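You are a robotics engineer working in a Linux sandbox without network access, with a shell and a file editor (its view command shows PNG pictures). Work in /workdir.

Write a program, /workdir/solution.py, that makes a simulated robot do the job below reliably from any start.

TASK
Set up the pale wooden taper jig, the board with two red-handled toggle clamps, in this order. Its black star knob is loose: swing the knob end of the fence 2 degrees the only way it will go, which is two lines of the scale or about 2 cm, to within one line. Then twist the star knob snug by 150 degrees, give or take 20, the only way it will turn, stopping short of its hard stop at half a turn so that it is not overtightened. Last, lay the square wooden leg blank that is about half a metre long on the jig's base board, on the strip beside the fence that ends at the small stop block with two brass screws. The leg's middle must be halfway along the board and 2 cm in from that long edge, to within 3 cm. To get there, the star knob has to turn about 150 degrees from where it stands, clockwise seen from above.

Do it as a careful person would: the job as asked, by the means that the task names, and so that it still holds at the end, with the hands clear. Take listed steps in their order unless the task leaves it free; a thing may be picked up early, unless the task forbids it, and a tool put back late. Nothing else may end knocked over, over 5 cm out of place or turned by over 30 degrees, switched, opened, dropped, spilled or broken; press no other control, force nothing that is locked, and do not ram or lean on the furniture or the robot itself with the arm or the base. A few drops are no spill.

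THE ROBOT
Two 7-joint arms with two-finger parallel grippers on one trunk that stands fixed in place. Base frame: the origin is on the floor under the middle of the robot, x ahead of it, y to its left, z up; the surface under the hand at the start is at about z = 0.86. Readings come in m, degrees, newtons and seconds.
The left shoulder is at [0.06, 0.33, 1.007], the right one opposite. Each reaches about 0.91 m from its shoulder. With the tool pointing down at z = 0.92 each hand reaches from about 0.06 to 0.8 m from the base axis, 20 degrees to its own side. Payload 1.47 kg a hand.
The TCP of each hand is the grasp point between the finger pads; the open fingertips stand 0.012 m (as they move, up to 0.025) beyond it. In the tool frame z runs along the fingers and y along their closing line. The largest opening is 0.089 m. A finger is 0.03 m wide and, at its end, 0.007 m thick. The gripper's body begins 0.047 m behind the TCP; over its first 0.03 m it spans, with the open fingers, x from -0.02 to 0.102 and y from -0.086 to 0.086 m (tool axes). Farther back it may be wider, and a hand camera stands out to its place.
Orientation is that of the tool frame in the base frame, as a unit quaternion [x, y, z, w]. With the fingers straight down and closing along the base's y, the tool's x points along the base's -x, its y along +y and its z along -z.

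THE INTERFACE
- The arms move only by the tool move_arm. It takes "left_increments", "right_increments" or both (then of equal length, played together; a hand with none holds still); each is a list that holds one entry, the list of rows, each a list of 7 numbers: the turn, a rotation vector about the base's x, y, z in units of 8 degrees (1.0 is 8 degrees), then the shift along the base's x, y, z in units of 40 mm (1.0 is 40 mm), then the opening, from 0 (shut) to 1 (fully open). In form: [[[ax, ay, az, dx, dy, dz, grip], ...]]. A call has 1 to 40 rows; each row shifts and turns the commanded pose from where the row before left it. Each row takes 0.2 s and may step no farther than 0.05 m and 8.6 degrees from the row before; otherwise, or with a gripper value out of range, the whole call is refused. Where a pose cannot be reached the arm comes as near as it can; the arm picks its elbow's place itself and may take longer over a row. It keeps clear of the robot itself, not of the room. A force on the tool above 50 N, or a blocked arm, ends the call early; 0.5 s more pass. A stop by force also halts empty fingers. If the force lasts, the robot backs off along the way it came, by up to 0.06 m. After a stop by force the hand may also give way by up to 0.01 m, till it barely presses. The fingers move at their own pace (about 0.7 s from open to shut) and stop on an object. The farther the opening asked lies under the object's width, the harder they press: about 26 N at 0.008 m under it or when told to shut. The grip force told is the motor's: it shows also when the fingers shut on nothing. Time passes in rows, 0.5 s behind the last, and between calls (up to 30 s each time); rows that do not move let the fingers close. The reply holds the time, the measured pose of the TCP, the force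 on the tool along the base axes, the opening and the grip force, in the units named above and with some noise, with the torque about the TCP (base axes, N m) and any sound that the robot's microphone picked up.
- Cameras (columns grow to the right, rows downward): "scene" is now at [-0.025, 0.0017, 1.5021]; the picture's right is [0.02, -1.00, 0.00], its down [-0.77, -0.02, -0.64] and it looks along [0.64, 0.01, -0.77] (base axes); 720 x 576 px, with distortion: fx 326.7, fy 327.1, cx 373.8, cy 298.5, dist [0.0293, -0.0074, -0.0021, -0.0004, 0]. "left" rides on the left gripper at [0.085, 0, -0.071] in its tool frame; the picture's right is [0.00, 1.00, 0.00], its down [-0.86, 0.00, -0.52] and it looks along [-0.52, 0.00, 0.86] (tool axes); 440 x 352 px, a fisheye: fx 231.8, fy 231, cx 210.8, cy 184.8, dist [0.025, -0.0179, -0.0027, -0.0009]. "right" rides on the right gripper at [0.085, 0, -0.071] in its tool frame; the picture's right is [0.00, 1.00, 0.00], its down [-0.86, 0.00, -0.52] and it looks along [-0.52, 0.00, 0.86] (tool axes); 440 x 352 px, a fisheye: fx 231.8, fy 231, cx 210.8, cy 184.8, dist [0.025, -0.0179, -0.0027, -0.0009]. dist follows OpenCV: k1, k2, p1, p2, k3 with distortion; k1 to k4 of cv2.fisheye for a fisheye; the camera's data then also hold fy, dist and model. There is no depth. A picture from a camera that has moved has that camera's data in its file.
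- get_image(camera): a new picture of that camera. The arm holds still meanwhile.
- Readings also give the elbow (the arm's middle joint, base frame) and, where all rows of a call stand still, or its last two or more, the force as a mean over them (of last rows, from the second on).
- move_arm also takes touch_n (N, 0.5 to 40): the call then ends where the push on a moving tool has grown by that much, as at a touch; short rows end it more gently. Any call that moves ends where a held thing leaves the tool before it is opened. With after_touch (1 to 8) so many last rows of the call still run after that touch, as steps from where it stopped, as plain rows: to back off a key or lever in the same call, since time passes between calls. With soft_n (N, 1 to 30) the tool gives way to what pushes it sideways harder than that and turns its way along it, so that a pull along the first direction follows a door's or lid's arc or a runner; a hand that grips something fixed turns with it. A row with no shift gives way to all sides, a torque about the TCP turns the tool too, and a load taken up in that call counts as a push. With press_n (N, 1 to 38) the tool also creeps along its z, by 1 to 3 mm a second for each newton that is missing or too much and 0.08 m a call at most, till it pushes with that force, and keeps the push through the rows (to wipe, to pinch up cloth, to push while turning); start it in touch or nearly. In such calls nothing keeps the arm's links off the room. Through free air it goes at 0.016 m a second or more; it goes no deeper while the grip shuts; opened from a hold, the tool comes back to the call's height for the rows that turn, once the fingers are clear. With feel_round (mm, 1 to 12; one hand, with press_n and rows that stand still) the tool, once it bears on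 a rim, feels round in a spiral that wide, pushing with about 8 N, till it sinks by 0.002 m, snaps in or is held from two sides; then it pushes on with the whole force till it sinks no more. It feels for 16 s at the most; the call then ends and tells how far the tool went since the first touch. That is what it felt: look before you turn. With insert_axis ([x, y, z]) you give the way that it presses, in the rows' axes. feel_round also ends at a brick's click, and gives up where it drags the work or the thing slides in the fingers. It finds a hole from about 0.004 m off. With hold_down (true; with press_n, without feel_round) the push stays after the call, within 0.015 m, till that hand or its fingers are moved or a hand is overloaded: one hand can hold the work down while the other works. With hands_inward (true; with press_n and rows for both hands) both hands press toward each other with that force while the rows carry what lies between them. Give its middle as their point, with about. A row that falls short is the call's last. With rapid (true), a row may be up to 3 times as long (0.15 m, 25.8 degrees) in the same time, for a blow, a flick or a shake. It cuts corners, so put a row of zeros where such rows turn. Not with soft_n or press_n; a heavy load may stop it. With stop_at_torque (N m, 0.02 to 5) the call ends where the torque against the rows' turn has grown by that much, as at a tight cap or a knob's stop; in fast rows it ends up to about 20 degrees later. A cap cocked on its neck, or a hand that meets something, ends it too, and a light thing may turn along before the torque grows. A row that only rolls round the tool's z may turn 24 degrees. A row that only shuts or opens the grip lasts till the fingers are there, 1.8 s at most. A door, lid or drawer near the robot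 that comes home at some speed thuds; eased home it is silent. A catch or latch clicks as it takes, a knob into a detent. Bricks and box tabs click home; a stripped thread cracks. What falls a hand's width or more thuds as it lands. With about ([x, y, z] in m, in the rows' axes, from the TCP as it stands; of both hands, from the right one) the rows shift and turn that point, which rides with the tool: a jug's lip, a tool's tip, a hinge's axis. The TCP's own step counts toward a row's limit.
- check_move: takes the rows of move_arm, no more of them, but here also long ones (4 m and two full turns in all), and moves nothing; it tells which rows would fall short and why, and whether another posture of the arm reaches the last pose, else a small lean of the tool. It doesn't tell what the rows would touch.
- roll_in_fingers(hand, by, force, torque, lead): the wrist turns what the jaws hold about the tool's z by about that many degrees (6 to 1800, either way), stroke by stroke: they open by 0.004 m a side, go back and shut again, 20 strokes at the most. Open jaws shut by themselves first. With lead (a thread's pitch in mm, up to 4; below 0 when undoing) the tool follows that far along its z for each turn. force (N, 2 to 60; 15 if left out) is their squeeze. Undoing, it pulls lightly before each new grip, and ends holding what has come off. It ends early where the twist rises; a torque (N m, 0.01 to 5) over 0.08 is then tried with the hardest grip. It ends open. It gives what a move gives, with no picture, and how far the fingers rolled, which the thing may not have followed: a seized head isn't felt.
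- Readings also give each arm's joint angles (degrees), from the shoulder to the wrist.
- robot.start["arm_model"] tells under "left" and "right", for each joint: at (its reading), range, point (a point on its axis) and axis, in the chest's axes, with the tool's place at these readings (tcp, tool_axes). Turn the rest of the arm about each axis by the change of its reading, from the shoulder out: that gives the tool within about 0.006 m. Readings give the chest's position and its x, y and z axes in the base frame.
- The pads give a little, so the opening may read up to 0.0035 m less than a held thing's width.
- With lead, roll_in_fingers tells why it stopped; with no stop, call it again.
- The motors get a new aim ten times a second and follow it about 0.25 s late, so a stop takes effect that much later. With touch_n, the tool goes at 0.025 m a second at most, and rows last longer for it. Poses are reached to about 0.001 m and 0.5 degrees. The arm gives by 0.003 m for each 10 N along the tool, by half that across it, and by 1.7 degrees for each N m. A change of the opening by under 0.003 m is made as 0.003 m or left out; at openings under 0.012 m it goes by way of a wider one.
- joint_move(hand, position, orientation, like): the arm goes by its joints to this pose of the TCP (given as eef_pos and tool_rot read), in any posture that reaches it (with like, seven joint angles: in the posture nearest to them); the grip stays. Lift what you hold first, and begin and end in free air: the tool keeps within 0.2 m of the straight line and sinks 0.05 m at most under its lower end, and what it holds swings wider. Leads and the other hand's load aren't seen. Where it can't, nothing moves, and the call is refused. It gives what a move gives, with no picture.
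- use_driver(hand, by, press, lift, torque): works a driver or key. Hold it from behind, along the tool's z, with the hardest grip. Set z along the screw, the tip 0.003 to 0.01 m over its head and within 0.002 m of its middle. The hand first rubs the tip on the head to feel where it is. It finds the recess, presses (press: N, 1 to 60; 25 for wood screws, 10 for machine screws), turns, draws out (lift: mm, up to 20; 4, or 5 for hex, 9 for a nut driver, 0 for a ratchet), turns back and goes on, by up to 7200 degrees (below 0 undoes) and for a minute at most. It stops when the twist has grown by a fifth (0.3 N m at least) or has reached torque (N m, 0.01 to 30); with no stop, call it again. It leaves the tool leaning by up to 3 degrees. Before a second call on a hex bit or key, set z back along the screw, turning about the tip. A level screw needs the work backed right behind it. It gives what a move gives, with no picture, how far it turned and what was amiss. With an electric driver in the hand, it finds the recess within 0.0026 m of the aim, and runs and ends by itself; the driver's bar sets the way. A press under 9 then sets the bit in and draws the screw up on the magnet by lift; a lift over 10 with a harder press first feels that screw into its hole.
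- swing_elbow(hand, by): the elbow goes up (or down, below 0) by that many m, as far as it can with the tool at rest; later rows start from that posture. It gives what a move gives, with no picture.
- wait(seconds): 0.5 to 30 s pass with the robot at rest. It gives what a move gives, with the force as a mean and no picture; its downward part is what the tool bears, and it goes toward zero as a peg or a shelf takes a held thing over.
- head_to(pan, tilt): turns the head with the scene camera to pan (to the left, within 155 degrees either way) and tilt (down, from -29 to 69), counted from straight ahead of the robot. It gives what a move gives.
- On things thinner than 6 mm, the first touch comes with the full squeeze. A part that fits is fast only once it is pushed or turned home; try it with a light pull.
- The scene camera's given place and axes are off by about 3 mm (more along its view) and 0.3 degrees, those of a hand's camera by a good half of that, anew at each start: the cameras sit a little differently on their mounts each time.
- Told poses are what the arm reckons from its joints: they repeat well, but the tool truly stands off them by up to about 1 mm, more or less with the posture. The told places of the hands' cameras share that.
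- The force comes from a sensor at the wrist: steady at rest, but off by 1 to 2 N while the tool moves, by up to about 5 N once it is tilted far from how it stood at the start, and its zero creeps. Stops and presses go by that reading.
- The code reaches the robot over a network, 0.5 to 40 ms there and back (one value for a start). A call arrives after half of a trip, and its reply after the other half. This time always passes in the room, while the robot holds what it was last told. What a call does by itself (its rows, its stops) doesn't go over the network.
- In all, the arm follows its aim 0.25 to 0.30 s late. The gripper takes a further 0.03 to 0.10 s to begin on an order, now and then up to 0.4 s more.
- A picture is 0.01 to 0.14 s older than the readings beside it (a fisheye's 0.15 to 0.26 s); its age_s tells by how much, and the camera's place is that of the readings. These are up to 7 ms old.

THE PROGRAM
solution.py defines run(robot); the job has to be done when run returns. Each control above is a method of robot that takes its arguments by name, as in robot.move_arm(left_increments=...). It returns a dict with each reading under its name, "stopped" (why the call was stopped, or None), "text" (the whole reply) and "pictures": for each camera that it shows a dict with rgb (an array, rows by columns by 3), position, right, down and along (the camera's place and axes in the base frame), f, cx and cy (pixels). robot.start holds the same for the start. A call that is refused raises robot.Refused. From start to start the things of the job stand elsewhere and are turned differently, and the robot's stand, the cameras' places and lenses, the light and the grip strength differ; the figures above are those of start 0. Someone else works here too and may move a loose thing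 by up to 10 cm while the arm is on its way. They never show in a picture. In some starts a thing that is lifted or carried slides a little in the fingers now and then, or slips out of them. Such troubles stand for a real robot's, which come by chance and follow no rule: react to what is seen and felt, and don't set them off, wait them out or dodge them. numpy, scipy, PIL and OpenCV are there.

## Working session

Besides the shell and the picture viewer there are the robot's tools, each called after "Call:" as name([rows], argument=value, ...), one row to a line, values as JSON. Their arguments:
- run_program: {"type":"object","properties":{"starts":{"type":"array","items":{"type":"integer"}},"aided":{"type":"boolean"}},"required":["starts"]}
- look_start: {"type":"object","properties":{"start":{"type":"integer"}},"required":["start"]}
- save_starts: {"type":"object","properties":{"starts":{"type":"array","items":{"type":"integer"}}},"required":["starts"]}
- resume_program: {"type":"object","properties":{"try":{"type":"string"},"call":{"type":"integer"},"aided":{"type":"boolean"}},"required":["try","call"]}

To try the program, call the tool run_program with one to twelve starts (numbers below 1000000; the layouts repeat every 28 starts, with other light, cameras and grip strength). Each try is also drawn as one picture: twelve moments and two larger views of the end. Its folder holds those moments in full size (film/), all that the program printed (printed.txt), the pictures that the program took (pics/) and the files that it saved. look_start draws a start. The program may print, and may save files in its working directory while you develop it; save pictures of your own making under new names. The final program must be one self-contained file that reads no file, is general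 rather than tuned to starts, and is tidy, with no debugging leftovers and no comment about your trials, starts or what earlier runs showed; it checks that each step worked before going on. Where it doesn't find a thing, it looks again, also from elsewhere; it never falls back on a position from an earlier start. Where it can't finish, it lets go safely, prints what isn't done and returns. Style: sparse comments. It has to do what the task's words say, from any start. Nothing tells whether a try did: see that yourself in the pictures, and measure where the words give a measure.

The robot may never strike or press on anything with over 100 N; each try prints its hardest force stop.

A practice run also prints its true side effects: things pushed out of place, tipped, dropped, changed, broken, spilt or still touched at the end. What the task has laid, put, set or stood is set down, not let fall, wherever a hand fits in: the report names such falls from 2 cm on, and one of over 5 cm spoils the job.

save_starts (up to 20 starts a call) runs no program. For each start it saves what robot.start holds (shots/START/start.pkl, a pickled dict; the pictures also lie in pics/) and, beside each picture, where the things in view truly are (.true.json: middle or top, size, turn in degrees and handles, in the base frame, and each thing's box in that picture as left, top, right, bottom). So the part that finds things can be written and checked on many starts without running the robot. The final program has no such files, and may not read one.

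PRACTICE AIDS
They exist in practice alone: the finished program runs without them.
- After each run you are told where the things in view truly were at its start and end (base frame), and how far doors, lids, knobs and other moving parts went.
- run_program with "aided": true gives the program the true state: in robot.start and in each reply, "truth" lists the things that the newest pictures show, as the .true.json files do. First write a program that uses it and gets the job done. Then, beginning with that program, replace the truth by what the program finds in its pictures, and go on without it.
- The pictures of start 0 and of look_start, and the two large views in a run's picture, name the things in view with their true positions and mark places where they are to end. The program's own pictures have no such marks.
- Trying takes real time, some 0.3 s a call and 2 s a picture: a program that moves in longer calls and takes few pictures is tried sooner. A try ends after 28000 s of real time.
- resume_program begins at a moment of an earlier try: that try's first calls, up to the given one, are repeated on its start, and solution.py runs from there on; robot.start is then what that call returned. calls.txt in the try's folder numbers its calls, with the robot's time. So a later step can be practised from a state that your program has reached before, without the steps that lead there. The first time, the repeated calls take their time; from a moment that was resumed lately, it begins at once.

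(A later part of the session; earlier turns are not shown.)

View /workdir/runs/020_start4023/film.png

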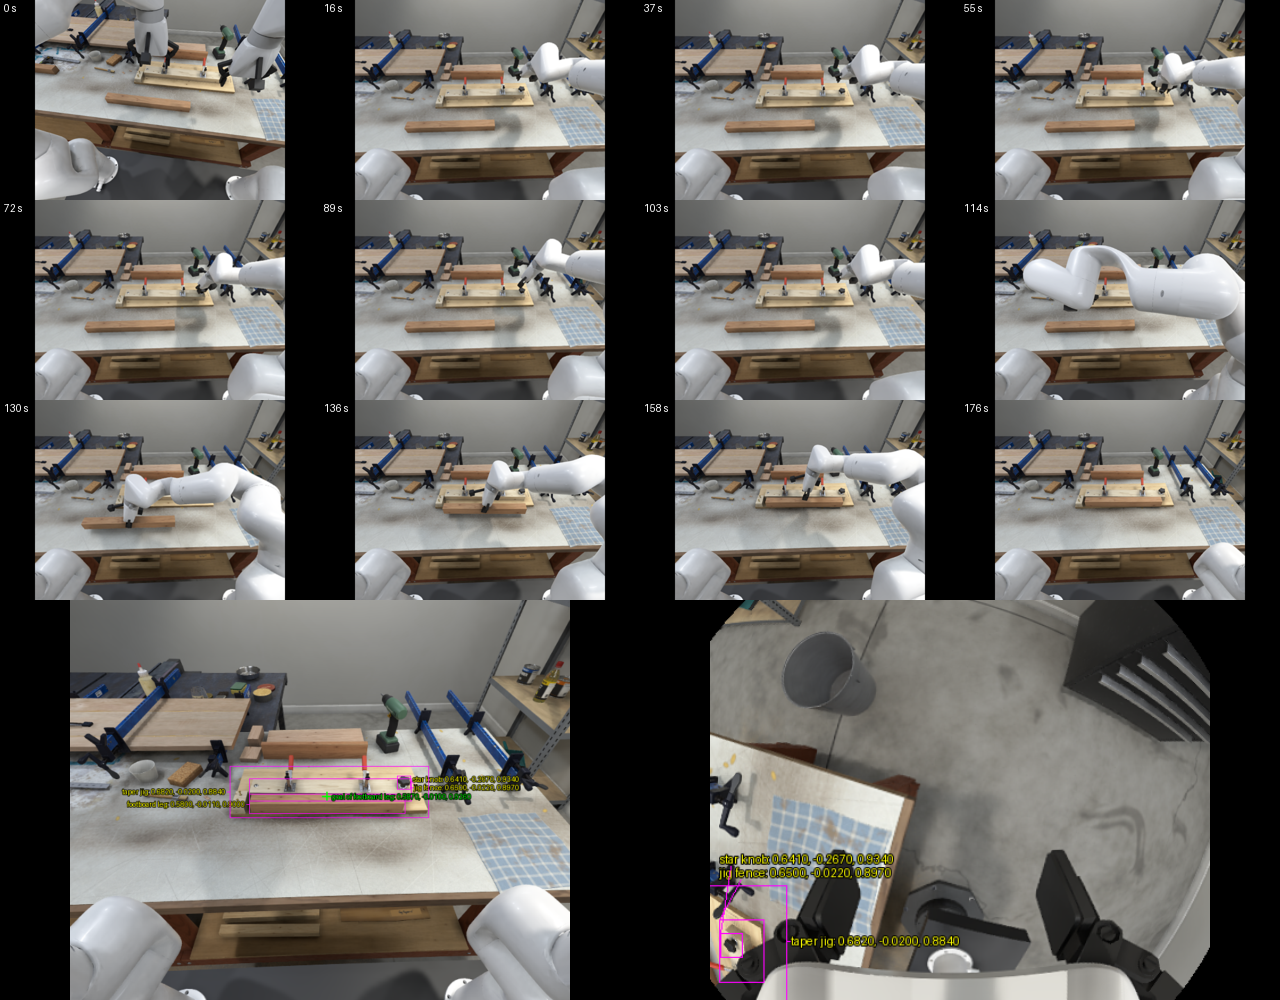

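Call:
run_program(starts=[4032,4033,4034,4035,4036,4037,4038,4039,4040,4041,4042,4043])

```text
start 4032: the program ran to its end; ended at 164 s after 106 calls; force stops 0; side effects: none; picture: runs/021_start4032/film.png
truly, at the start (base frame, m): jig fence middle [0.56, -0.023, 0.897], turned to 0.0 degrees (shut 0.0, open 5.0); star knob middle [0.56, -0.268, 0.934], turned to -0.0 degrees (shut 180.0, open 0.0); footboard leg middle [0.413, 0.122, 0.882], turned -90.0 degrees; taper jig middle [0.583, -0.02, 0.884], turned -90.0 degrees; left toggle arm middle [0.538, 0.11, 0.965], turned to 87.2 degrees (shut -1.0, open 92.0); left toggle clamp middle [0.611, 0.11, 0.953], turned to 62.0 degrees (shut -3.0, open 62.0); right toggle arm middle [0.538, -0.14, 0.965], turned to 87.2 degrees (shut -1.0, open 92.0); right toggle clamp middle [0.611, -0.14, 0.953], turned to 62.0 degrees (shut -3.0, open 62.0); inner rail clamp crank middle [0.524, -0.452, 0.937], turned to -900.0 degrees (shut 1800.0, open -2925.0); wood chip middle [0.585, 0.36, 0.861], turned 67.0 degrees; right bar clamp crank middle [0.642, 0.387, 0.944], turned to -0.6 degrees (shut 1800.0, open -2925.0)
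truly, at the end (base frame, m): jig fence middle [0.55, -0.022, 0.897], turned to 2.1 degrees (shut 0.0, open 5.0); star knob middle [0.54, -0.266, 0.934], turned to 149.4 degrees (shut 180.0, open 0.0); footboard leg middle [0.484, -0.013, 0.9], turned -93.0 degrees; taper jig middle [0.582, -0.019, 0.884], turned -90.0 degrees; outer rail clamp crank middle [0.524, -0.666, 0.943], turned to -900.0 degrees (shut 1800.0, open -2925.0); cotton rag middle [0.322, -0.571, 0.861], its own corners [[0.179, -0.445, 0.861], [0.193, -0.704, 0.862], [0.456, -0.693, 0.861], [0.441, -0.433, 0.862]], 100% lying open
truly, parts that move: jig fence turns from 0 (shut) to 5 (open) degrees: 0 at the start, 0 to 2.1 on the way, 2.1 at the end; star knob turns from 180 (shut) to 0 (open) degrees: -0 at the start, -0 to 149.5 on the way, 149.4 at the end; left toggle arm turns from -1 (shut) to 92 (open) degrees: 87.2 at the start, 87.2 to 87.2 on the way, 87.2 at the end; left toggle clamp turns from -3 (shut) to 62 (open) degrees: 62 at the start, 62 to 62 on the way, 62 at the end; right toggle arm turns from -1 (shut) to 92 (open) degrees: 87.2 at the start, 87.2 to 87.2 on the way, 87.2 at the end; right toggle clamp turns from -3 (shut) to 62 (open) degrees: 62 at the start, 62 to 62 on the way, 62 at the end; inner rail clamp crank turns from 1800 (shut) to -2925 (open) degrees: -900 at the start, -900 to -900 on the way, -900 at the end; right bar clamp crank turns from 1800 (shut) to -2925 (open) degrees: -0.6 at the start, -0.6 to -0.6 on the way, -0.6 at the end
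Done: fence swung 2.0 degrees, knob twisted 149 degrees, leg -8 mm off halfway and 19 mm in from the edge.

start 4033: the program ran to its end; ended at 170 s after 105 calls; force stops 0; side effects: none; picture: runs/021_start4033/film.png
truly, at the start (base frame, m): jig fence middle [0.76, 0.077, 0.897], turned to 0.0 degrees (shut 0.0, open 5.0); star knob middle [0.76, -0.168, 0.934], turned to -0.0 degrees (shut 180.0, open 0.0); footboard leg middle [0.506, 0.27, 0.882], turned -90.0 degrees; taper jig middle [0.783, 0.08, 0.884], turned -90.0 degrees; left toggle arm middle [0.738, 0.21, 0.965], turned to 87.2 degrees (shut -1.0, open 92.0)
truly, at the end (base frame, m): jig fence middle [0.75, 0.077, 0.897], turned to 2.2 degrees (shut 0.0, open 5.0); star knob middle [0.741, -0.167, 0.934], turned to 150.1 degrees (shut 180.0, open 0.0); footboard leg middle [0.686, 0.087, 0.9], turned -92.0 degrees; taper jig middle [0.783, 0.08, 0.884], turned -90.0 degrees
truly, parts that move: jig fence turns from 0 (shut) to 5 (open) degrees: 0 at the start, 0 to 2.3 on the way, 2.2 at the end; star knob turns from 180 (shut) to 0 (open) degrees: -0 at the start, -0 to 150.1 on the way, 150.1 at the end; left toggle arm turns from -1 (shut) to 92 (open) degrees: 87.2 at the start, 87.2 to 87.2 on the way, 87.2 at the end; inner rail clamp crank turns from 1800 (shut) to -2925 (open) degrees: -900 at the start, -900 to -900 on the way, -900 at the end; right toggle arm turns from -1 (shut) to 92 (open) degrees: 87.2 at the start, 87.2 to 87.2 on the way, 87.2 at the end; right toggle clamp turns from -3 (shut) to 62 (open) degrees: 62 at the start, 62 to 62 on the way, 62 at the end; inner rail clamp jaw slides from 16 (shut) to -26 (open) mm: -8 at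 the start, -8 to -8 on the way, -8 at the end; chuck turns from 0 (shut) to 360 (open) degrees: -0 at the start, -0 to -0 on the way, -0 at the end
Done: fence swung 2.1 degrees, knob twisted 151 degrees, leg -4 mm off halfway and 21 mm in from the edge.

start 4034: the program ran to its end; ended at 170 s after 110 calls; force stops 0; side effects: none; picture: runs/021_start4034/film.png
truly, at the start (base frame, m): jig fence middle [0.76, 0.127, 0.897], turned to 0.0 degrees (shut 0.0, open 5.0); star knob middle [0.76, -0.118, 0.934], turned to -0.0 degrees (shut 180.0, open 0.0); footboard leg middle [0.552, 0.326, 0.882], turned -90.0 degrees; taper jig middle [0.783, 0.13, 0.884], turned -90.0 degrees
truly, at the end (base frame, m): jig fence middle [0.752, 0.127, 0.897], turned to 2.0 degrees (shut 0.0, open 5.0); star knob middle [0.744, -0.118, 0.934], turned to 150.1 degrees (shut 180.0, open 0.0); footboard leg middle [0.683, 0.137, 0.9], turned -92.0 degrees; taper jig middle [0.784, 0.13, 0.884], turned -90.0 degrees
truly, parts that move: jig fence turns from 0 (shut) to 5 (open) degrees: 0 at the start, 0 to 2 on the way, 2 at the end; star knob turns from 180 (shut) to 0 (open) degrees: -0 at the start, -0 to 150.1 on the way, 150.1 at the end; inner rail clamp crank turns from 1800 (shut) to -2925 (open) degrees: -900 at the start, -900 to -900 on the way, -900 at the end; right toggle arm turns from -1 (shut) to 92 (open) degrees: 87.2 at the start, 87.2 to 87.2 on the way, 87.2 at the end; right toggle clamp turns from -3 (shut) to 62 (open) degrees: 62 at the start, 62 to 62 on the way, 62 at the end; inner rail clamp jaw slides from 16 (shut) to -26 (open) mm: -8 at the start, -8 to -8 on the way, -8 at the end; left toggle arm turns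 from -1 (shut) to 92 (open) degrees: 87.2 at the start, 87.2 to 87.2 on the way, 87.2 at the end; chuck turns from 0 (shut) to 360 (open) degrees: -0 at the start, -0 to -0 on the way, -0 at the end
Done: fence swung 2.0 degrees, knob twisted 150 degrees, leg -4 mm off halfway and 20 mm in from the edge.

start 4035: the program ran to its end; ended at 168 s after 106 calls; force stops 0; side effects: none; picture: runs/021_start4035/film.png
truly, at the start (base frame, m): jig fence middle [0.56, 0.077, 0.897], turned to 0.0 degrees (shut 0.0, open 5.0); star knob middle [0.56, -0.168, 0.934], turned to -0.0 degrees (shut 180.0, open 0.0); footboard leg middle [0.328, 0.19, 0.882], turned -90.0 degrees; taper jig middle [0.583, 0.08, 0.884], turned -90.0 degrees; left toggle arm middle [0.538, 0.21, 0.965], turned to 87.2 degrees (shut -1.0, open 92.0); right toggle arm middle [0.538, -0.04, 0.965], turned to 87.2 degrees (shut -1.0, open 92.0); inner rail clamp crank middle [0.523, -0.352, 0.937], turned to -900.0 degrees (shut 1800.0, open -2925.0); left toggle clamp middle [0.611, 0.21, 0.953], turned to 62.0 degrees (shut -3.0, open 62.0); right toggle clamp middle [0.611, -0.04, 0.953], turned to 62.0 degrees (shut -3.0, open 62.0); inner rail clamp jaw middle [0.625, -0.35, 0.923], slid to -0.008 (shut 0.016, open -0.026); cotton rag middle [0.322, -0.471, 0.861], its own corners [[0.178, -0.345, 0.861], [0.193, -0.604, 0.862], [0.456, -0.593, 0.861], [0.441, -0.334, 0.862]], 100% lying open; near heel screw middle [0.486, 0.37, 0.903], slid to 0.0 (shut -0.025, open 0.014)
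truly, at the end (base frame, m): jig fence middle [0.55, 0.078, 0.897], turned to 2.3 degrees (shut 0.0, open 5.0); star knob middle [0.54, -0.167, 0.934], turned to 149.9 degrees (shut 180.0, open 0.0); footboard leg middle [0.485, 0.085, 0.9], turned -93.0 degrees; taper jig middle [0.583, 0.08, 0.884], turned -90.0 degrees; outer rail clamp crank middle [0.523, -0.566, 0.943], turned to -900.0 degrees (shut 1800.0, open -2925.0)
truly, parts that move: jig fence turns from 0 (shut) to 5 (open) degrees: 0 at the start, 0 to 2.3 on the way, 2.3 at the end; star knob turns from 180 (shut) to 0 (open) degrees: -0 at the start, -0 to 149.9 on the way, 149.9 at the end; left toggle arm turns from -1 (shut) to 92 (open) degrees: 87.2 at the start, 87.2 to 87.2 on the way, 87.2 at the end; right toggle arm turns from -1 (shut) to 92 (open) degrees: 87.2 at the start, 87.2 to 87.2 on the way, 87.2 at the end; inner rail clamp crank turns from 1800 (shut) to -2925 (open) degrees: -900 at the start, -900 to -900 on the way, -900 at the end; left toggle clamp turns from -3 (shut) to 62 (open) degrees: 62 at the start, 62 to 62 on the way, 62 at the end; right toggle clamp turns from -3 (shut) to 62 (open) degrees: 62 at the start, 62 to 62 on the way, 62 at the end; inner rail clamp jaw slides from 16 (shut) to -26 (open) mm: -8 at the start, -8 to -8 on the way, -8 at the end
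Done: fence swung 2.2 degrees, knob twisted 150 degrees, leg -5 mm off halfway and 20 mm in from the edge.

start 4036: the program ran to its end; ended at 165 s after 106 calls; force stops 0; side effects: none; picture: runs/021_start4036/film.png
truly, at the start (base frame, m): jig fence middle [0.678, 0.044, 0.897], turned to 0.0 degrees (shut 0.0, open 5.0); star knob middle [0.677, -0.201, 0.934], turned to 0.0 degrees (shut 180.0, open 0.0); footboard leg middle [0.52, 0.126, 0.882], turned -90.0 degrees; taper jig middle [0.701, 0.047, 0.884], turned -90.0 degrees; glue brush middle [0.715, 0.596, 0.866], turned -98.0 degrees; right toggle arm middle [0.655, -0.073, 0.965], turned to 87.2 degrees (shut -1.0, open 92.0)
truly, at the end (base frame, m): jig fence middle [0.669, 0.044, 0.897], turned to 2.1 degrees (shut 0.0, open 5.0); star knob middle [0.658, -0.2, 0.934], turned to 149.6 degrees (shut 180.0, open 0.0); footboard leg middle [0.605, 0.051, 0.9], turned -92.0 degrees; taper jig middle [0.701, 0.047, 0.884], turned -90.0 degrees
truly, parts that move: jig fence turns from 0 (shut) to 5 (open) degrees: 0 at the start, 0 to 2.1 on the way, 2.1 at the end; star knob turns from 180 (shut) to 0 (open) degrees: 0 at the start, 0 to 149.6 on the way, 149.6 at the end; right toggle arm turns from -1 (shut) to 92 (open) degrees: 87.2 at the start, 87.2 to 87.2 on the way, 87.2 at the end; inner rail clamp crank turns from 1800 (shut) to -2925 (open) degrees: -900 at the start, -900 to -900 on the way, -900 at the end; right toggle clamp turns from -3 (shut) to 62 (open) degrees: 62 at the start, 62 to 62 on the way, 62 at the end; inner rail clamp jaw slides from 16 (shut) to -26 (open) mm: -8 at the start, -8 to -8 on the way, -8 at the end; trigger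 slides from 0 (shut) to 8 (open) mm: -0 at the start, -0 to -0 on the way, -0 at the end; left toggle arm turns from -1 (shut) to 92 (open) degrees: 87.2 at the start, 87.2 to 87.2 on the way, 87.2 at the end
Done: fence swung 2.1 degrees, knob twisted 150 degrees, leg -5 mm off halfway and 19 mm in from the edge.

start 4037: the program ran to its end; ended at 187 s after 120 calls; force stops 0; side effects: none; picture: runs/021_start4037/film.png
truly, at the start (base frame, m): jig fence middle [0.76, 0.027, 0.897], turned to 0.0 degrees (shut 0.0, open 5.0); star knob middle [0.76, -0.218, 0.934], turned to -0.0 degrees (shut 180.0, open 0.0); footboard leg middle [0.61, 0.204, 0.882], turned -90.0 degrees; taper jig middle [0.783, 0.03, 0.884], turned -90.0 degrees; left toggle arm middle [0.738, 0.16, 0.965], turned to 87.2 degrees (shut -1.0, open 92.0); right toggle arm middle [0.738, -0.09, 0.965], turned to 87.2 degrees (shut -1.0, open 92.0)
truly, at the end (base frame, m): jig fence middle [0.75, 0.027, 0.897], turned to 2.2 degrees (shut 0.0, open 5.0); star knob middle [0.74, -0.217, 0.934], turned to 149.4 degrees (shut 180.0, open 0.0); footboard leg middle [0.687, 0.033, 0.9], turned -92.0 degrees; taper jig middle [0.782, 0.03, 0.884], turned -90.0 degrees
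truly, parts that move: jig fence turns from 0 (shut) to 5 (open) degrees: 0 at the start, 0 to 2.6 on the way, 2.2 at the end; star knob turns from 180 (shut) to 0 (open) degrees: -0 at the start, -0 to 149.4 on the way, 149.4 at the end; left toggle arm turns from -1 (shut) to 92 (open) degrees: 87.2 at the start, 87.2 to 87.2 on the way, 87.2 at the end; right toggle arm turns from -1 (shut) to 92 (open) degrees: 87.2 at the start, 87.2 to 87.2 on the way, 87.2 at the end; inner rail clamp crank turns from 1800 (shut) to -2925 (open) degrees: -900 at the start, -900 to -900 on the way, -900 at the end; right toggle clamp turns from -3 (shut) to 62 (open) degrees: 62 at the start, 62 to 62 on the way, 62 at the end; inner rail clamp jaw slides from 16 (shut) to -26 (open) mm: -8 at the start, -8 to -8 on the way, -8 at the end; chuck turns from 0 (shut) to 360 (open) degrees: -0 at the start, -0 to -0 on the way, -0 at the end
Done: fence swung 1.9 degrees, knob twisted 150 degrees, leg -5 mm off halfway and 23 mm in from the edge.

start 4038: the program ran to its end; ended at 170 s after 106 calls; force stops 0; side effects: none; picture: runs/021_start4038/film.png
truly, at the start (base frame, m): jig fence middle [0.769, -0.021, 0.897], turned to 0.0 degrees (shut 0.0, open 5.0); star knob middle [0.783, -0.265, 0.934], turned to 0.0 degrees (shut 180.0, open 0.0); footboard leg middle [0.605, 0.15, 0.882], turned -90.0 degrees; taper jig middle [0.792, -0.017, 0.884], turned -87.0 degrees; left toggle arm middle [0.74, 0.111, 0.965], turned to 87.2 degrees (shut -1.0, open 92.0)
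truly, at the end (base frame, m): jig fence middle [0.761, -0.022, 0.897], turned to 2.1 degrees (shut 0.0, open 5.0); star knob middle [0.766, -0.266, 0.934], turned to 150.4 degrees (shut 180.0, open 0.0); footboard leg middle [0.696, -0.018, 0.9], turned -89.0 degrees; taper jig middle [0.793, -0.017, 0.884], turned -87.0 degrees
truly, parts that move: jig fence turns from 0 (shut) to 5 (open) degrees: 0 at the start, 0 to 2.1 on the way, 2.1 at the end; star knob turns from 180 (shut) to 0 (open) degrees: 0 at the start, 0 to 150.4 on the way, 150.4 at the end; left toggle arm turns from -1 (shut) to 92 (open) degrees: 87.2 at the start, 87.2 to 87.2 on the way, 87.2 at the end; inner rail clamp crank turns from 1800 (shut) to -2925 (open) degrees: -900 at the start, -900 to -900 on the way, -900 at the end; right toggle arm turns from -1 (shut) to 92 (open) degrees: 87.2 at the start, 87.2 to 87.2 on the way, 87.2 at the end; right toggle clamp turns from -3 (shut) to 62 (open) degrees: 62 at the start, 62 to 62 on the way, 62 at the end; inner rail clamp jaw slides from 16 (shut) to -26 (open) mm: -8 at the start, -8 to -8 on the way, -8 at the end; outer rail clamp crank turns from 1800 (shut) to -2925 (open) degrees: -900 at the start, -900 to -900 on the way, -900 at the end
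Done: fence swung 2.1 degrees, knob twisted 150 degrees, leg -5 mm off halfway and 21 mm in from the edge.

start 4039: the program ran to its end; ended at 229 s after 151 calls; force stops 0; side effects: none; picture: runs/021_start4039/film.png
truly, at the start (base frame, m): jig fence middle [0.775, 0.141, 0.897], turned to 0.0 degrees (shut 0.0, open 5.0); star knob middle [0.784, -0.103, 0.934], turned to 0.0 degrees (shut 180.0, open 0.0); footboard leg middle [0.604, 0.293, 0.882], turned -90.0 degrees; taper jig middle [0.798, 0.145, 0.884], turned -88.0 degrees
truly, at the end (base frame, m): jig fence middle [0.768, 0.141, 0.897], turned to 1.6 degrees (shut 0.0, open 5.0); star knob middle [0.771, -0.103, 0.934], turned to 149.9 degrees (shut 180.0, open 0.0); footboard leg middle [0.704, 0.145, 0.9], turned -90.0 degrees; taper jig middle [0.798, 0.145, 0.884], turned -88.0 degrees
truly, parts that move: jig fence turns from 0 (shut) to 5 (open) degrees: 0 at the start, 0 to 2 on the way, 1.6 at the end; star knob turns from 180 (shut) to 0 (open) degrees: 0 at the start, 0 to 149.9 on the way, 149.9 at the end; inner rail clamp crank turns from 1800 (shut) to -2925 (open) degrees: -900 at the start, -900 to -900 on the way, -900 at the end; right toggle arm turns from -1 (shut) to 92 (open) degrees: 87.2 at the start, 87.2 to 87.2 on the way, 87.2 at the end; right toggle clamp turns from -3 (shut) to 62 (open) degrees: 62 at the start, 62 to 62 on the way, 62 at the end; inner rail clamp jaw slides from 16 (shut) to -26 (open) mm: -8 at the start, -8 to -8 on the way, -8 at the end; chuck turns from 0 (shut) to 360 (open) degrees: -0 at the start, -0 to -0 on the way, -0 at the end; left toggle arm turns from -1 (shut) to 92 (open) degrees: 87.2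 at the start, 87.2 to 87.2 on the way, 87.2 at the end
Done: fence swung 1.6 degrees, knob twisted 150 degrees, leg -6 mm off halfway and 19 mm in from the edge.

start 4040: the program ran to its end; ended at 175 s after 106 calls; force stops 0; side effects: none; picture: runs/021_start4040/film.png
truly, at the start (base frame, m): jig fence middle [0.627, -0.5, 0.897], turned to 0.0 degrees (shut 0.0, open 5.0); star knob middle [0.486, -0.7, 0.934], turned to 0.0 degrees (shut 180.0, open 0.0); footboard leg middle [0.445, -0.235, 0.882], turned -135.0 degrees; taper jig middle [0.647, -0.511, 0.884], turned -125.0 degrees; right toggle arm middle [0.542, -0.583, 0.965], turned to 87.2 degrees (shut -1.0, open 92.0); right toggle clamp middle [0.601, -0.625, 0.953], turned to 62.0 degrees (shut -3.0, open 62.0); inner rail clamp crank middle [0.299, -0.795, 0.937], turned to -900.0 degrees (shut 1800.0, open -2925.0); left toggle arm middle [0.685, -0.378, 0.965], turned to 87.2 degrees (shut -1.0, open 92.0)
truly, at the end (base frame, m): jig fence middle [0.62, -0.495, 0.897], turned to 2.0 degrees (shut 0.0, open 5.0); star knob middle [0.473, -0.69, 0.934], turned to 149.5 degrees (shut 180.0, open 0.0); footboard leg middle [0.57, -0.455, 0.9], turned -126.0 degrees; taper jig middle [0.647, -0.511, 0.884], turned -125.0 degrees; outer rail clamp crank middle [0.147, -0.947, 0.943], turned to -900.0 degrees (shut 1800.0, open -2925.0); cotton rag middle [0.071, -0.738, 0.861], its own corners [[0.059, -0.547, 0.861], [-0.114, -0.741, 0.862], [0.08, -0.919, 0.861], [0.253, -0.725, 0.862]], 100% lying open
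truly, parts that move: jig fence turns from 0 (shut) to 5 (open) degrees: 0 at the start, 0 to 2.4 on the way, 2 at the end; star knob turns from 180 (shut) to 0 (open) degrees: 0 at the start, 0 to 149.5 on the way, 149.5 at the end; right toggle arm turns from -1 (shut) to 92 (open) degrees: 87.2 at the start, 87.2 to 87.2 on the way, 87.2 at the end; right toggle clamp turns from -3 (shut) to 62 (open) degrees: 62 at the start, 62 to 62 on the way, 62 at the end; inner rail clamp crank turns from 1800 (shut) to -2925 (open) degrees: -900 at the start, -900 to -900 on the way, -900 at the end; left toggle arm turns from -1 (shut) to 92 (open) degrees: 87.2 at the start, 87.2 to 87.2 on the way, 87.2 at the end; outer rail clamp crank turns from 1800 (shut) to -2925 (open) degrees: -900 at the start, -900 to -900 on the way, -900 at the end; outer rail clamp jaw slides from 16 (shut) to -26 (open) mm: -8 at the start, -8 to -8 on the way, -8 at the end
Done: fence swung 1.9 degrees, knob twisted 149 degrees, leg -4 mm off halfway and 23 mm in from the edge.

start 4041: the program ran to its end; ended at 168 s after 105 calls; force stops 0; side effects: none; picture: runs/021_start4041/film.png
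truly, at the start (base frame, m): jig fence middle [0.61, 0.027, 0.897], turned to 0.0 degrees (shut 0.0, open 5.0); star knob middle [0.61, -0.218, 0.934], turned to -0.0 degrees (shut 180.0, open 0.0); footboard leg middle [0.364, 0.077, 0.882], turned -90.0 degrees; taper jig middle [0.633, 0.03, 0.884], turned -90.0 degrees; left toggle arm middle [0.588, 0.16, 0.965], turned to 87.2 degrees (shut -1.0, open 92.0); right toggle arm middle [0.588, -0.09, 0.965], turned to 87.2 degrees (shut -1.0, open 92.0); left toggle clamp middle [0.661, 0.16, 0.953], turned to 62.0 degrees (shut -3.0, open 62.0); right toggle clamp middle [0.661, -0.09, 0.953], turned to 62.0 degrees (shut -3.0, open 62.0); inner rail clamp crank middle [0.573, -0.402, 0.937], turned to -900.0 degrees (shut 1800.0, open -2925.0)
truly, at the end (base frame, m): jig fence middle [0.602, 0.027, 0.897], turned to 1.9 degrees (shut 0.0, open 5.0); star knob middle [0.594, -0.218, 0.934], turned to 150.3 degrees (shut 180.0, open 0.0); footboard leg middle [0.536, 0.035, 0.9], turned -92.0 degrees; taper jig middle [0.633, 0.03, 0.884], turned -90.0 degrees
truly, parts that move: jig fence turns from 0 (shut) to 5 (open) degrees: 0 at the start, 0 to 2 on the way, 1.9 at the end; star knob turns from 180 (shut) to 0 (open) degrees: -0 at the start, -0 to 150.3 on the way, 150.3 at the end; left toggle arm turns from -1 (shut) to 92 (open) degrees: 87.2 at the start, 87.2 to 87.2 on the way, 87.2 at the end; right toggle arm turns from -1 (shut) to 92 (open) degrees: 87.2 at the start, 87.2 to 87.2 on the way, 87.2 at the end; left toggle clamp turns from -3 (shut) to 62 (open) degrees: 62 at the start, 62 to 62 on the way, 62 at the end; right toggle clamp turns from -3 (shut) to 62 (open) degrees: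 62 at the start, 62 to 62 on the way, 62 at the end; inner rail clamp crank turns from 1800 (shut) to -2925 (open) degrees: -900 at the start, -900 to -900 on the way, -900 at the end; outer rail clamp crank turns from 1800 (shut) to -2925 (open) degrees: -900 at the start, -900 to -900 on the way, -900 at the end
Done: fence swung 1.9 degrees, knob twisted 150 degrees, leg -7 mm off halfway and 19 mm in from the edge.

start 4042: the program ran to its end; ended at 166 s after 106 calls; force stops 0; side effects: none; picture: runs/021_start4042/film.png
truly, at the start (base frame, m): jig fence middle [0.706, 0.074, 0.897], turned to 0.0 degrees (shut 0.0, open 5.0); star knob middle [0.673, -0.168, 0.934], turned to 0.0 degrees (shut 180.0, open 0.0); footboard leg middle [0.471, 0.193, 0.882], turned -90.0 degrees; taper jig middle [0.729, 0.074, 0.884], turned -98.0 degrees; left toggle arm middle [0.702, 0.209, 0.965], turned to 87.2 degrees (shut -1.0, open 92.0); right toggle arm middle [0.668, -0.039, 0.965], turned to 87.2 degrees (shut -1.0, open 92.0)
truly, at the end (base frame, m): jig fence middle [0.698, 0.075, 0.897], turned to 1.9 degrees (shut 0.0, open 5.0); star knob middle [0.658, -0.167, 0.934], turned to 150.3 degrees (shut 180.0, open 0.0); footboard leg middle [0.636, 0.093, 0.9], turned -100.0 degrees; taper jig middle [0.729, 0.073, 0.884], turned -98.0 degrees
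truly, parts that move: jig fence turns from 0 (shut) to 5 (open) degrees: 0 at the start, 0 to 1.9 on the way, 1.9 at the end; star knob turns from 180 (shut) to 0 (open) degrees: 0 at the start, 0 to 150.3 on the way, 150.3 at the end; left toggle arm turns from -1 (shut) to 92 (open) degrees: 87.2 at the start, 87.2 to 87.2 on the way, 87.2 at the end; right toggle arm turns from -1 (shut) to 92 (open) degrees: 87.2 at the start, 87.2 to 87.2 on the way, 87.2 at the end; inner rail clamp crank turns from 1800 (shut) to -2925 (open) degrees: -900 at the start, -900 to -900 on the way, -900 at the end; right toggle clamp turns from -3 (shut) to 62 (open) degrees: 62 at the start, 62 to 62 on the way, 62 at the end; inner rail clamp jaw slides from 16 (shut) to -26 (open) mm: -8 at the start, -8 to -8 on the way, -8 at the end; left toggle clamp turns from -3 (shut) to 62 (open) degrees: 62 at the start, 62 to 62 on the way, 62 at the end
Done: fence swung 1.9 degrees, knob twisted 151 degrees, leg -3 mm off halfway and 20 mm in from the edge.

start 4043: the program ran to its end; ended at 162 s after 106 calls; force stops 0; side effects: none; picture: runs/021_start4043/film.png
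truly, at the start (base frame, m): jig fence middle [0.774, 0.046, 0.897], turned to 0.0 degrees (shut 0.0, open 5.0); star knob middle [0.756, -0.198, 0.934], turned to 0.0 degrees (shut 180.0, open 0.0); footboard leg middle [0.544, 0.201, 0.882], turned -90.0 degrees; taper jig middle [0.797, 0.047, 0.884], turned -94.0 degrees; left toggle arm middle [0.761, 0.18, 0.965], turned to 87.2 degrees (shut -1.0, open 92.0)
truly, at the end (base frame, m): jig fence middle [0.768, 0.046, 0.897], turned to 1.6 degrees (shut 0.0, open 5.0); star knob middle [0.744, -0.197, 0.934], turned to 149.7 degrees (shut 180.0, open 0.0); footboard leg middle [0.702, 0.057, 0.9], turned -96.0 degrees; taper jig middle [0.798, 0.047, 0.884], turned -94.0 degrees
truly, parts that move: jig fence turns from 0 (shut) to 5 (open) degrees: 0 at the start, 0 to 1.9 on the way, 1.6 at the end; star knob turns from 180 (shut) to 0 (open) degrees: 0 at the start, 0 to 149.7 on the way, 149.7 at the end; left toggle arm turns from -1 (shut) to 92 (open) degrees: 87.2 at the start, 87.2 to 87.2 on the way, 87.2 at the end; inner rail clamp crank turns from 1800 (shut) to -2925 (open) degrees: -900 at the start, -900 to -900 on the way, -900 at the end; right toggle arm turns from -1 (shut) to 92 (open) degrees: 87.2 at the start, 87.2 to 87.2 on the way, 87.2 at the end; right toggle clamp turns from -3 (shut) to 62 (open) degrees: 62 at the start, 62 to 62 on the way, 62 at the end; inner rail clamp jaw slides from 16 (shut) to -26 (open) mm: -8 at the start, -8 to -8 on the way, -8 at the end; chuck turns from 0 (shut) to 360 (open) degrees: -0 at the start, -0 to -0 on the way, -0 at the end
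Done: fence swung 1.6 degrees, knob twisted 150 degrees, leg -5 mm off halfway and 22 mm in from the edge.
```

```bash
cd /workdir && for s in 4037 4039; do echo == $s; cut -c1-170 runs/021_start$s/calls.txt | sed -n '62,200p'; done
```

```text
== 4037
62 96.9 s move_arm
63 98.7 s move_arm
64 98.7 s get_image
65 100.2 s move_arm
66 102.5 s move_arm
67 102.5 s get_image
68 105.1 s move_arm
69 105.1 s get_image
70 108.3 s move_arm
71 109.8 s move_arm
72 113.0 s move_arm
73 114.8 s move_arm
74 116.5 s move_arm
75 117.7 s move_arm
76 119.0 s move_arm
77 119.0 s get_image
78 120.9 s move_arm
79 124.0 s joint_move
80 125.0 s head_to
81 125.1 s get_image
82 128.0 s joint_move
83 129.8 s move_arm
84 129.8 s get_image
85 129.9 s get_image
86 133.7 s move_arm
87 137.8 s move_arm
88 137.9 s get_image
89 137.9 s get_image
90 141.5 s move_arm
91 143.1 s move_arm
92 144.8 s move_arm
93 144.9 s get_image
94 144.9 s get_image
95 148.3 s move_arm
96 148.3 s get_image
97 148.4 s get_image
98 152.2 s move_arm
99 154.0 s move_arm
100 155.3 s move_arm
101 157.1 s move_arm
102 158.4 s move_arm
103 162.0 s move_arm
104 162.0 s get_image
105 162.1 s get_image
106 165.9 s move_arm
107 169.3 s move_arm
108 169.3 s get_image
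109 169.4 s get_image
110 172.0 s move_arm
111 173.6 s move_arm
112 174.9 s move_arm
113 176.2 s move_arm
114 178.0 s move_arm
115 179.2 s move_arm
116 182.7 s move_arm
117 182.7 s get_image
118 182.8 s get_image
119 184.3 s move_arm
120 187.3 s joint_move
== 4039
62 98.5 s move_arm
63 98.5 s get_image
64 100.3 s move_arm
65 103.5 s joint_move
66 104.5 s head_to
67 104.6 s get_image
68 107.9 s joint_move
69 110.3 s move_arm
70 110.3 s get_image
71 110.3 s get_image
72 114.2 s move_arm
73 118.4 s move_arm
74 118.4 s get_image
75 118.5 s get_image
76 122.1 s move_arm
77 123.7 s move_arm
78 125.4 s move_arm
79 125.5 s get_image
80 125.5 s get_image
81 128.8 s move_arm
82 128.8 s get_image
83 128.8 s get_image
84 130.1 s move_arm
85 130.1 s get_image
86 130.2 s get_image
87 131.8 s move_arm
88 133.6 s move_arm
89 134.8 s move_arm
90 138.3 s move_arm
91 138.3 s get_image
92 138.4 s get_image
93 142.4 s move_arm
94 146.5 s move_arm
95 146.6 s get_image
96 146.6 s get_image
97 150.2 s move_arm
98 151.8 s move_arm
99 153.6 s move_arm
100 153.6 s get_image
101 153.6 s get_image
102 155.1 s move_arm
103 155.1 s get_image
104 155.2 s get_image
105 157.9 s move_arm
106 159.8 s move_arm
107 159.8 s get_image
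108 159.8 s get_image
109 161.5 s move_arm
110 162.5 s move_arm
111 162.5 s get_image
112 162.6 s get_image
113 165.1 s move_arm
114 166.5 s move_arm
115 168.2 s move_arm
116 169.6 s move_arm
117 173.2 s move_arm
118 173.2 s get_image
119 173.2 s get_image
120 177.1 s move_arm
121 181.3 s move_arm
122 181.3 s get_image
123 181.3 s get_image
124 185.0 s move_arm
125 186.5 s move_arm
126 188.3 s move_arm
127 188.3 s get_image
128 188.3 s get_image
129 192.3 s move_arm
130 194.1 s move_arm
131 195.4 s move_arm
132 197.2 s move_arm
133 198.5 s move_arm
134 202.1 s move_arm
135 202.1 s get_image
136 202.2 s get_image
137 206.1 s move_arm
138 209.4 s move_arm
139 209.5 s get_image
140 209.5 s get_image
141 212.2 s move_arm
142 213.7 s move_arm
143 215.7 s move_arm
144 217.8 s move_arm
145 219.6 s move_arm
146 220.8 s move_arm
147 224.3 s move_arm
148 224.4 s get_image
149 224.4 s get_image
150 225.9 s move_arm
151 229.3 s joint_move
```

View /workdir/runs/021_start4039/film.png

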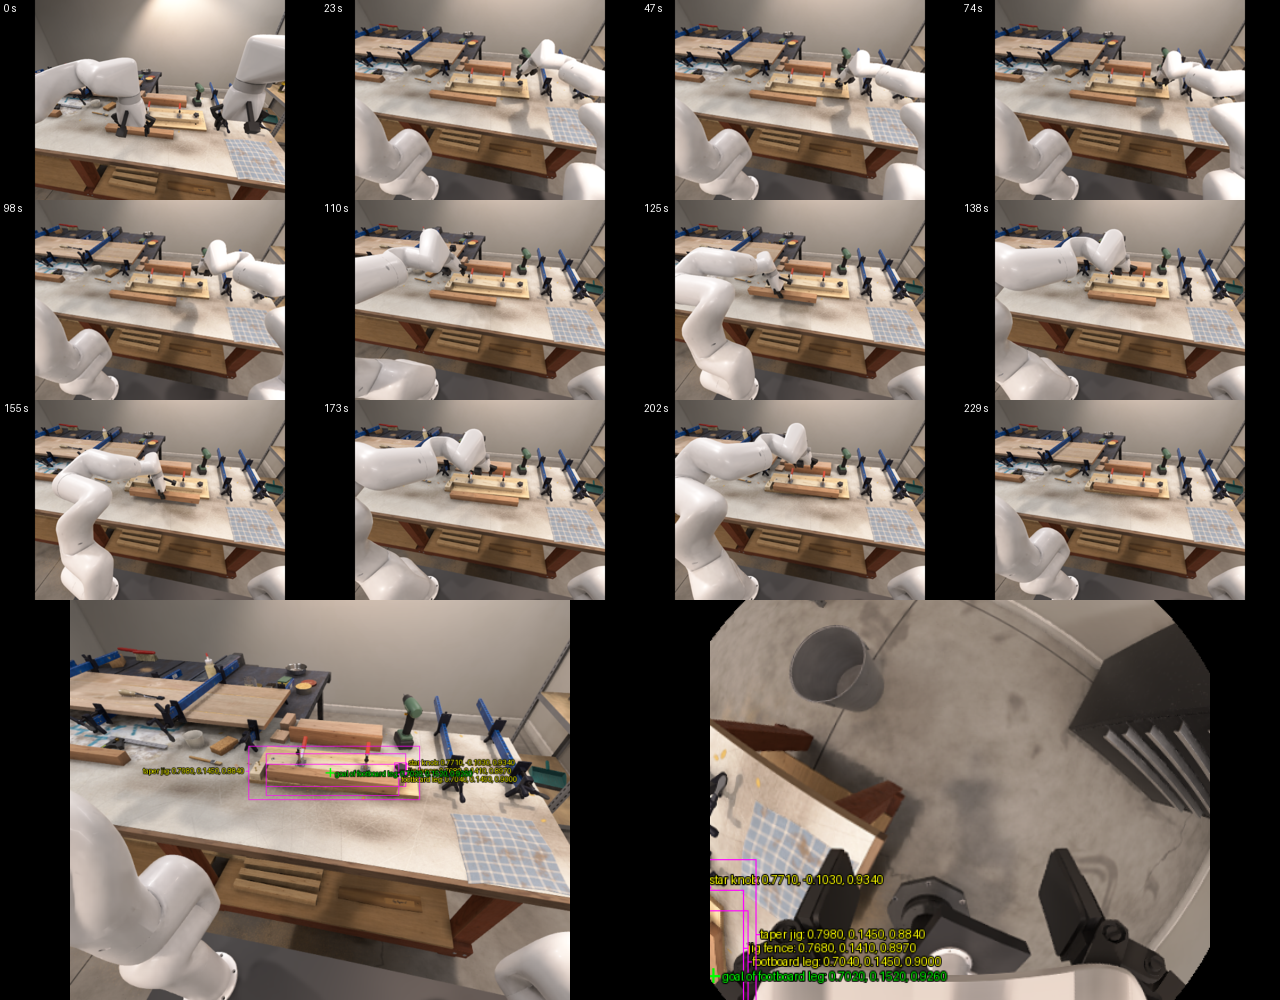

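Call:
run_program(starts=[4044,4045,4046,4047])

```text
start 4044: the program ran to its end; ended at 171 s after 106 calls; force stops 0; side effects: none; picture: runs/022_start4044/film.png
truly, at the start (base frame, m): jig fence middle [0.74, 0.066, 0.897], turned to 0.0 degrees (shut 0.0, open 5.0); star knob middle [0.795, -0.173, 0.934], turned to 0.0 degrees (shut 180.0, open 0.0); footboard leg middle [0.49, 0.233, 0.882], turned -90.0 degrees; taper jig middle [0.762, 0.074, 0.884], turned -77.0 degrees; left toggle arm middle [0.689, 0.19, 0.965], turned to 87.2 degrees (shut -1.0, open 92.0); right toggle arm middle [0.745, -0.053, 0.965], turned to 87.2 degrees (shut -1.0, open 92.0)
truly, at the end (base frame, m): jig fence middle [0.732, 0.064, 0.897], turned to 1.9 degrees (shut 0.0, open 5.0); star knob middle [0.778, -0.176, 0.934], turned to 150.1 degrees (shut 180.0, open 0.0); footboard leg middle [0.666, 0.057, 0.9], turned -79.0 degrees; taper jig middle [0.762, 0.074, 0.884], turned -77.0 degrees
truly, parts that move: jig fence turns from 0 (shut) to 5 (open) degrees: 0 at the start, 0 to 2.3 on the way, 1.9 at the end; star knob turns from 180 (shut) to 0 (open) degrees: 0 at the start, 0 to 150.1 on the way, 150.1 at the end; left toggle arm turns from -1 (shut) to 92 (open) degrees: 87.2 at the start, 87.2 to 87.2 on the way, 87.2 at the end; right toggle arm turns from -1 (shut) to 92 (open) degrees: 87.2 at the start, 87.2 to 87.2 on the way, 87.2 at the end; inner rail clamp crank turns from 1800 (shut) to -2925 (open) degrees: -900 at the start, -900 to -900 on the way, -900 at the end; right toggle clamp turns from -3 (shut) to 62 (open) degrees: 62 at the start, 62 to 62 on the way, 62 at the end; inner rail clamp jaw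 slides from 16 (shut) to -26 (open) mm: -8 at the start, -8 to -8 on the way, -8 at the end; left toggle clamp turns from -3 (shut) to 62 (open) degrees: 62 at the start, 62 to 62 on the way, 62 at the end
Done: fence swung 1.9 degrees, knob twisted 150 degrees, leg -4 mm off halfway and 18 mm in from the edge.

start 4045: the program ran to its end; ended at 213 s after 137 calls; force stops 0; side effects: none; picture: runs/022_start4045/film.png
truly, at the start (base frame, m): jig fence middle [0.76, 0.077, 0.897], turned to 0.0 degrees (shut 0.0, open 5.0); star knob middle [0.76, -0.168, 0.934], turned to -0.0 degrees (shut 180.0, open 0.0); footboard leg middle [0.468, 0.113, 0.882], turned -90.0 degrees; taper jig middle [0.783, 0.08, 0.884], turned -90.0 degrees; glue brush middle [0.765, 0.646, 0.866], turned -98.0 degrees; wood chip middle [0.76, 0.505, 0.861], turned 50.0 degrees; right bar clamp crank middle [0.842, 0.486, 0.944], turned to -0.6 degrees (shut 1800.0, open -2925.0); upper right bar clamp crank middle [0.842, 0.837, 0.961], turned to -0.7 degrees (shut 1800.0, open -2925.0)
truly, at the end (base frame, m): jig fence middle [0.751, 0.077, 0.897], turned to 2.0 degrees (shut 0.0, open 5.0); star knob middle [0.743, -0.167, 0.934], turned to 149.6 degrees (shut 180.0, open 0.0); footboard leg middle [0.684, 0.087, 0.9], turned -92.0 degrees; taper jig middle [0.783, 0.08, 0.884], turned -90.0 degrees
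truly, parts that move: jig fence turns from 0 (shut) to 5 (open) degrees: 0 at the start, 0 to 2 on the way, 2 at the end; star knob turns from 180 (shut) to 0 (open) degrees: -0 at the start, -0 to 149.6 on the way, 149.6 at the end; right bar clamp crank turns from 1800 (shut) to -2925 (open) degrees: -0.6 at the start, -0.6 to -0.6 on the way, -0.6 at the end; upper right bar clamp crank turns from 1800 (shut) to -2925 (open) degrees: -0.7 at the start, -0.7 to -0.7 on the way, -0.7 at the end; inner rail clamp crank turns from 1800 (shut) to -2925 (open) degrees: -900 at the start, -900 to -900 on the way, -900 at the end; right toggle arm turns from -1 (shut) to 92 (open) degrees: 87.2 at the start, 87.2 to 87.2 on the way, 87.2 at the end; right toggle clamp turns from -3 (shut) to 62 (open) degrees: 62 at the start, 62 to 62 on the way, 62 at the end; inner rail clamp jaw slides from 16 (shut) to -26 (open) mm: -8 at the start, -8 to -8 on the way, -8 at the end
Done: fence swung 2.1 degrees, knob twisted 150 degrees, leg -3 mm off halfway and 20 mm in from the edge.

start 4046: the program ran to its end; ended at 166 s after 105 calls; force stops 0; side effects: none; picture: runs/022_start4046/film.png
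truly, at the start (base frame, m): jig fence middle [0.741, 0.099, 0.897], turned to 0.0 degrees (shut 0.0, open 5.0); star knob middle [0.739, -0.146, 0.934], turned to 0.0 degrees (shut 180.0, open 0.0); footboard leg middle [0.587, 0.255, 0.882], turned -90.0 degrees; taper jig middle [0.764, 0.102, 0.884], turned -90.0 degrees
truly, at the end (base frame, m): jig fence middle [0.732, 0.099, 0.897], turned to 2.1 degrees (shut 0.0, open 5.0); star knob middle [0.722, -0.145, 0.934], turned to 150.0 degrees (shut 180.0, open 0.0); footboard leg middle [0.669, 0.107, 0.9], turned -92.0 degrees; taper jig middle [0.764, 0.102, 0.884], turned -90.0 degrees
truly, parts that move: jig fence turns from 0 (shut) to 5 (open) degrees: 0 at the start, 0 to 2.1 on the way, 2.1 at the end; star knob turns from 180 (shut) to 0 (open) degrees: 0 at the start, 0 to 150 on the way, 150 at the end; inner rail clamp crank turns from 1800 (shut) to -2925 (open) degrees: -900 at the start, -900 to -900 on the way, -900 at the end; right toggle arm turns from -1 (shut) to 92 (open) degrees: 87.2 at the start, 87.2 to 87.2 on the way, 87.2 at the end; right toggle clamp turns from -3 (shut) to 62 (open) degrees: 62 at the start, 62 to 62 on the way, 62 at the end; inner rail clamp jaw slides from 16 (shut) to -26 (open) mm: -8 at the start, -8 to -8 on the way, -8 at the end; left toggle arm turns from -1 (shut) to 92 (open) degrees: 87.2 at the start, 87.2 to 87.2 on the way, 87.2 at the end; left toggle clamp turns from -3 (shut) to 62 (open) degrees: 62 at the start, 62 to 62 on the way, 62 at the end
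Done: fence swung 1.9 degrees, knob twisted 150 degrees, leg -5 mm off halfway and 24 mm in from the edge.

start 4047: the program ran to its end; ended at 168 s after 107 calls; force stops 0; side effects: none; picture: runs/022_start4047/film.png
truly, at the start (base frame, m): jig fence middle [0.647, 0.088, 0.897], turned to 0.0 degrees (shut 0.0, open 5.0); star knob middle [0.647, -0.157, 0.934], turned to 0.0 degrees (shut 180.0, open 0.0); footboard leg middle [0.359, 0.178, 0.882], turned -90.0 degrees; taper jig middle [0.67, 0.091, 0.884], turned -90.0 degrees; left toggle arm middle [0.625, 0.221, 0.965], turned to 87.2 degrees (shut -1.0, open 92.0); right toggle arm middle [0.625, -0.029, 0.965], turned to 87.2 degrees (shut -1.0, open 92.0); inner rail clamp crank middle [0.623, -0.352, 0.937], turned to -900.0 degrees (shut 1800.0, open -2925.0); left toggle clamp middle [0.698, 0.221, 0.953], turned to 62.0 degrees (shut -3.0, open 62.0); right toggle clamp middle [0.698, -0.029, 0.953], turned to 62.0 degrees (shut -3.0, open 62.0); cotton rag middle [0.422, -0.472, 0.861], its own corners [[0.278, -0.345, 0.861], [0.293, -0.604, 0.862], [0.556, -0.593, 0.861], [0.541, -0.334, 0.862]], 100% lying open
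truly, at the end (base frame, m): jig fence middle [0.638, 0.088, 0.897], turned to 2.0 degrees (shut 0.0, open 5.0); star knob middle [0.63, -0.156, 0.934], turned to 149.7 degrees (shut 180.0, open 0.0); footboard leg middle [0.577, 0.098, 0.9], turned -92.0 degrees; taper jig middle [0.67, 0.091, 0.884], turned -90.0 degrees
truly, parts that move: jig fence turns from 0 (shut) to 5 (open) degrees: 0 at the start, 0 to 2.1 on the way, 2 at the end; star knob turns from 180 (shut) to 0 (open) degrees: 0 at the start, 0 to 149.8 on the way, 149.7 at the end; left toggle arm turns from -1 (shut) to 92 (open) degrees: 87.2 at the start, 87.2 to 87.2 on the way, 87.2 at the end; right toggle arm turns from -1 (shut) to 92 (open) degrees: 87.2 at the start, 87.2 to 87.2 on the way, 87.2 at the end; inner rail clamp crank turns from 1800 (shut) to -2925 (open) degrees: -900 at the start, -900 to -900 on the way, -900 at the end; left toggle clamp turns from -3 (shut) to 62 (open) degrees: 62 at the start, 62 to 62 on the way, 62 at the end; right toggle clamp turns from -3 (shut) to 62 (open) degrees: 62 at the start, 62 to 62 on the way, 62 at the end; outer rail clamp crank turns from 1800 (shut) to -2925 (open) degrees: -900 at the start, -900 to -900 on the way, -900 at the end
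Done: fence swung 1.9 degrees, knob twisted 150 degrees, leg -5 mm off halfway and 22 mm in from the edge.
```

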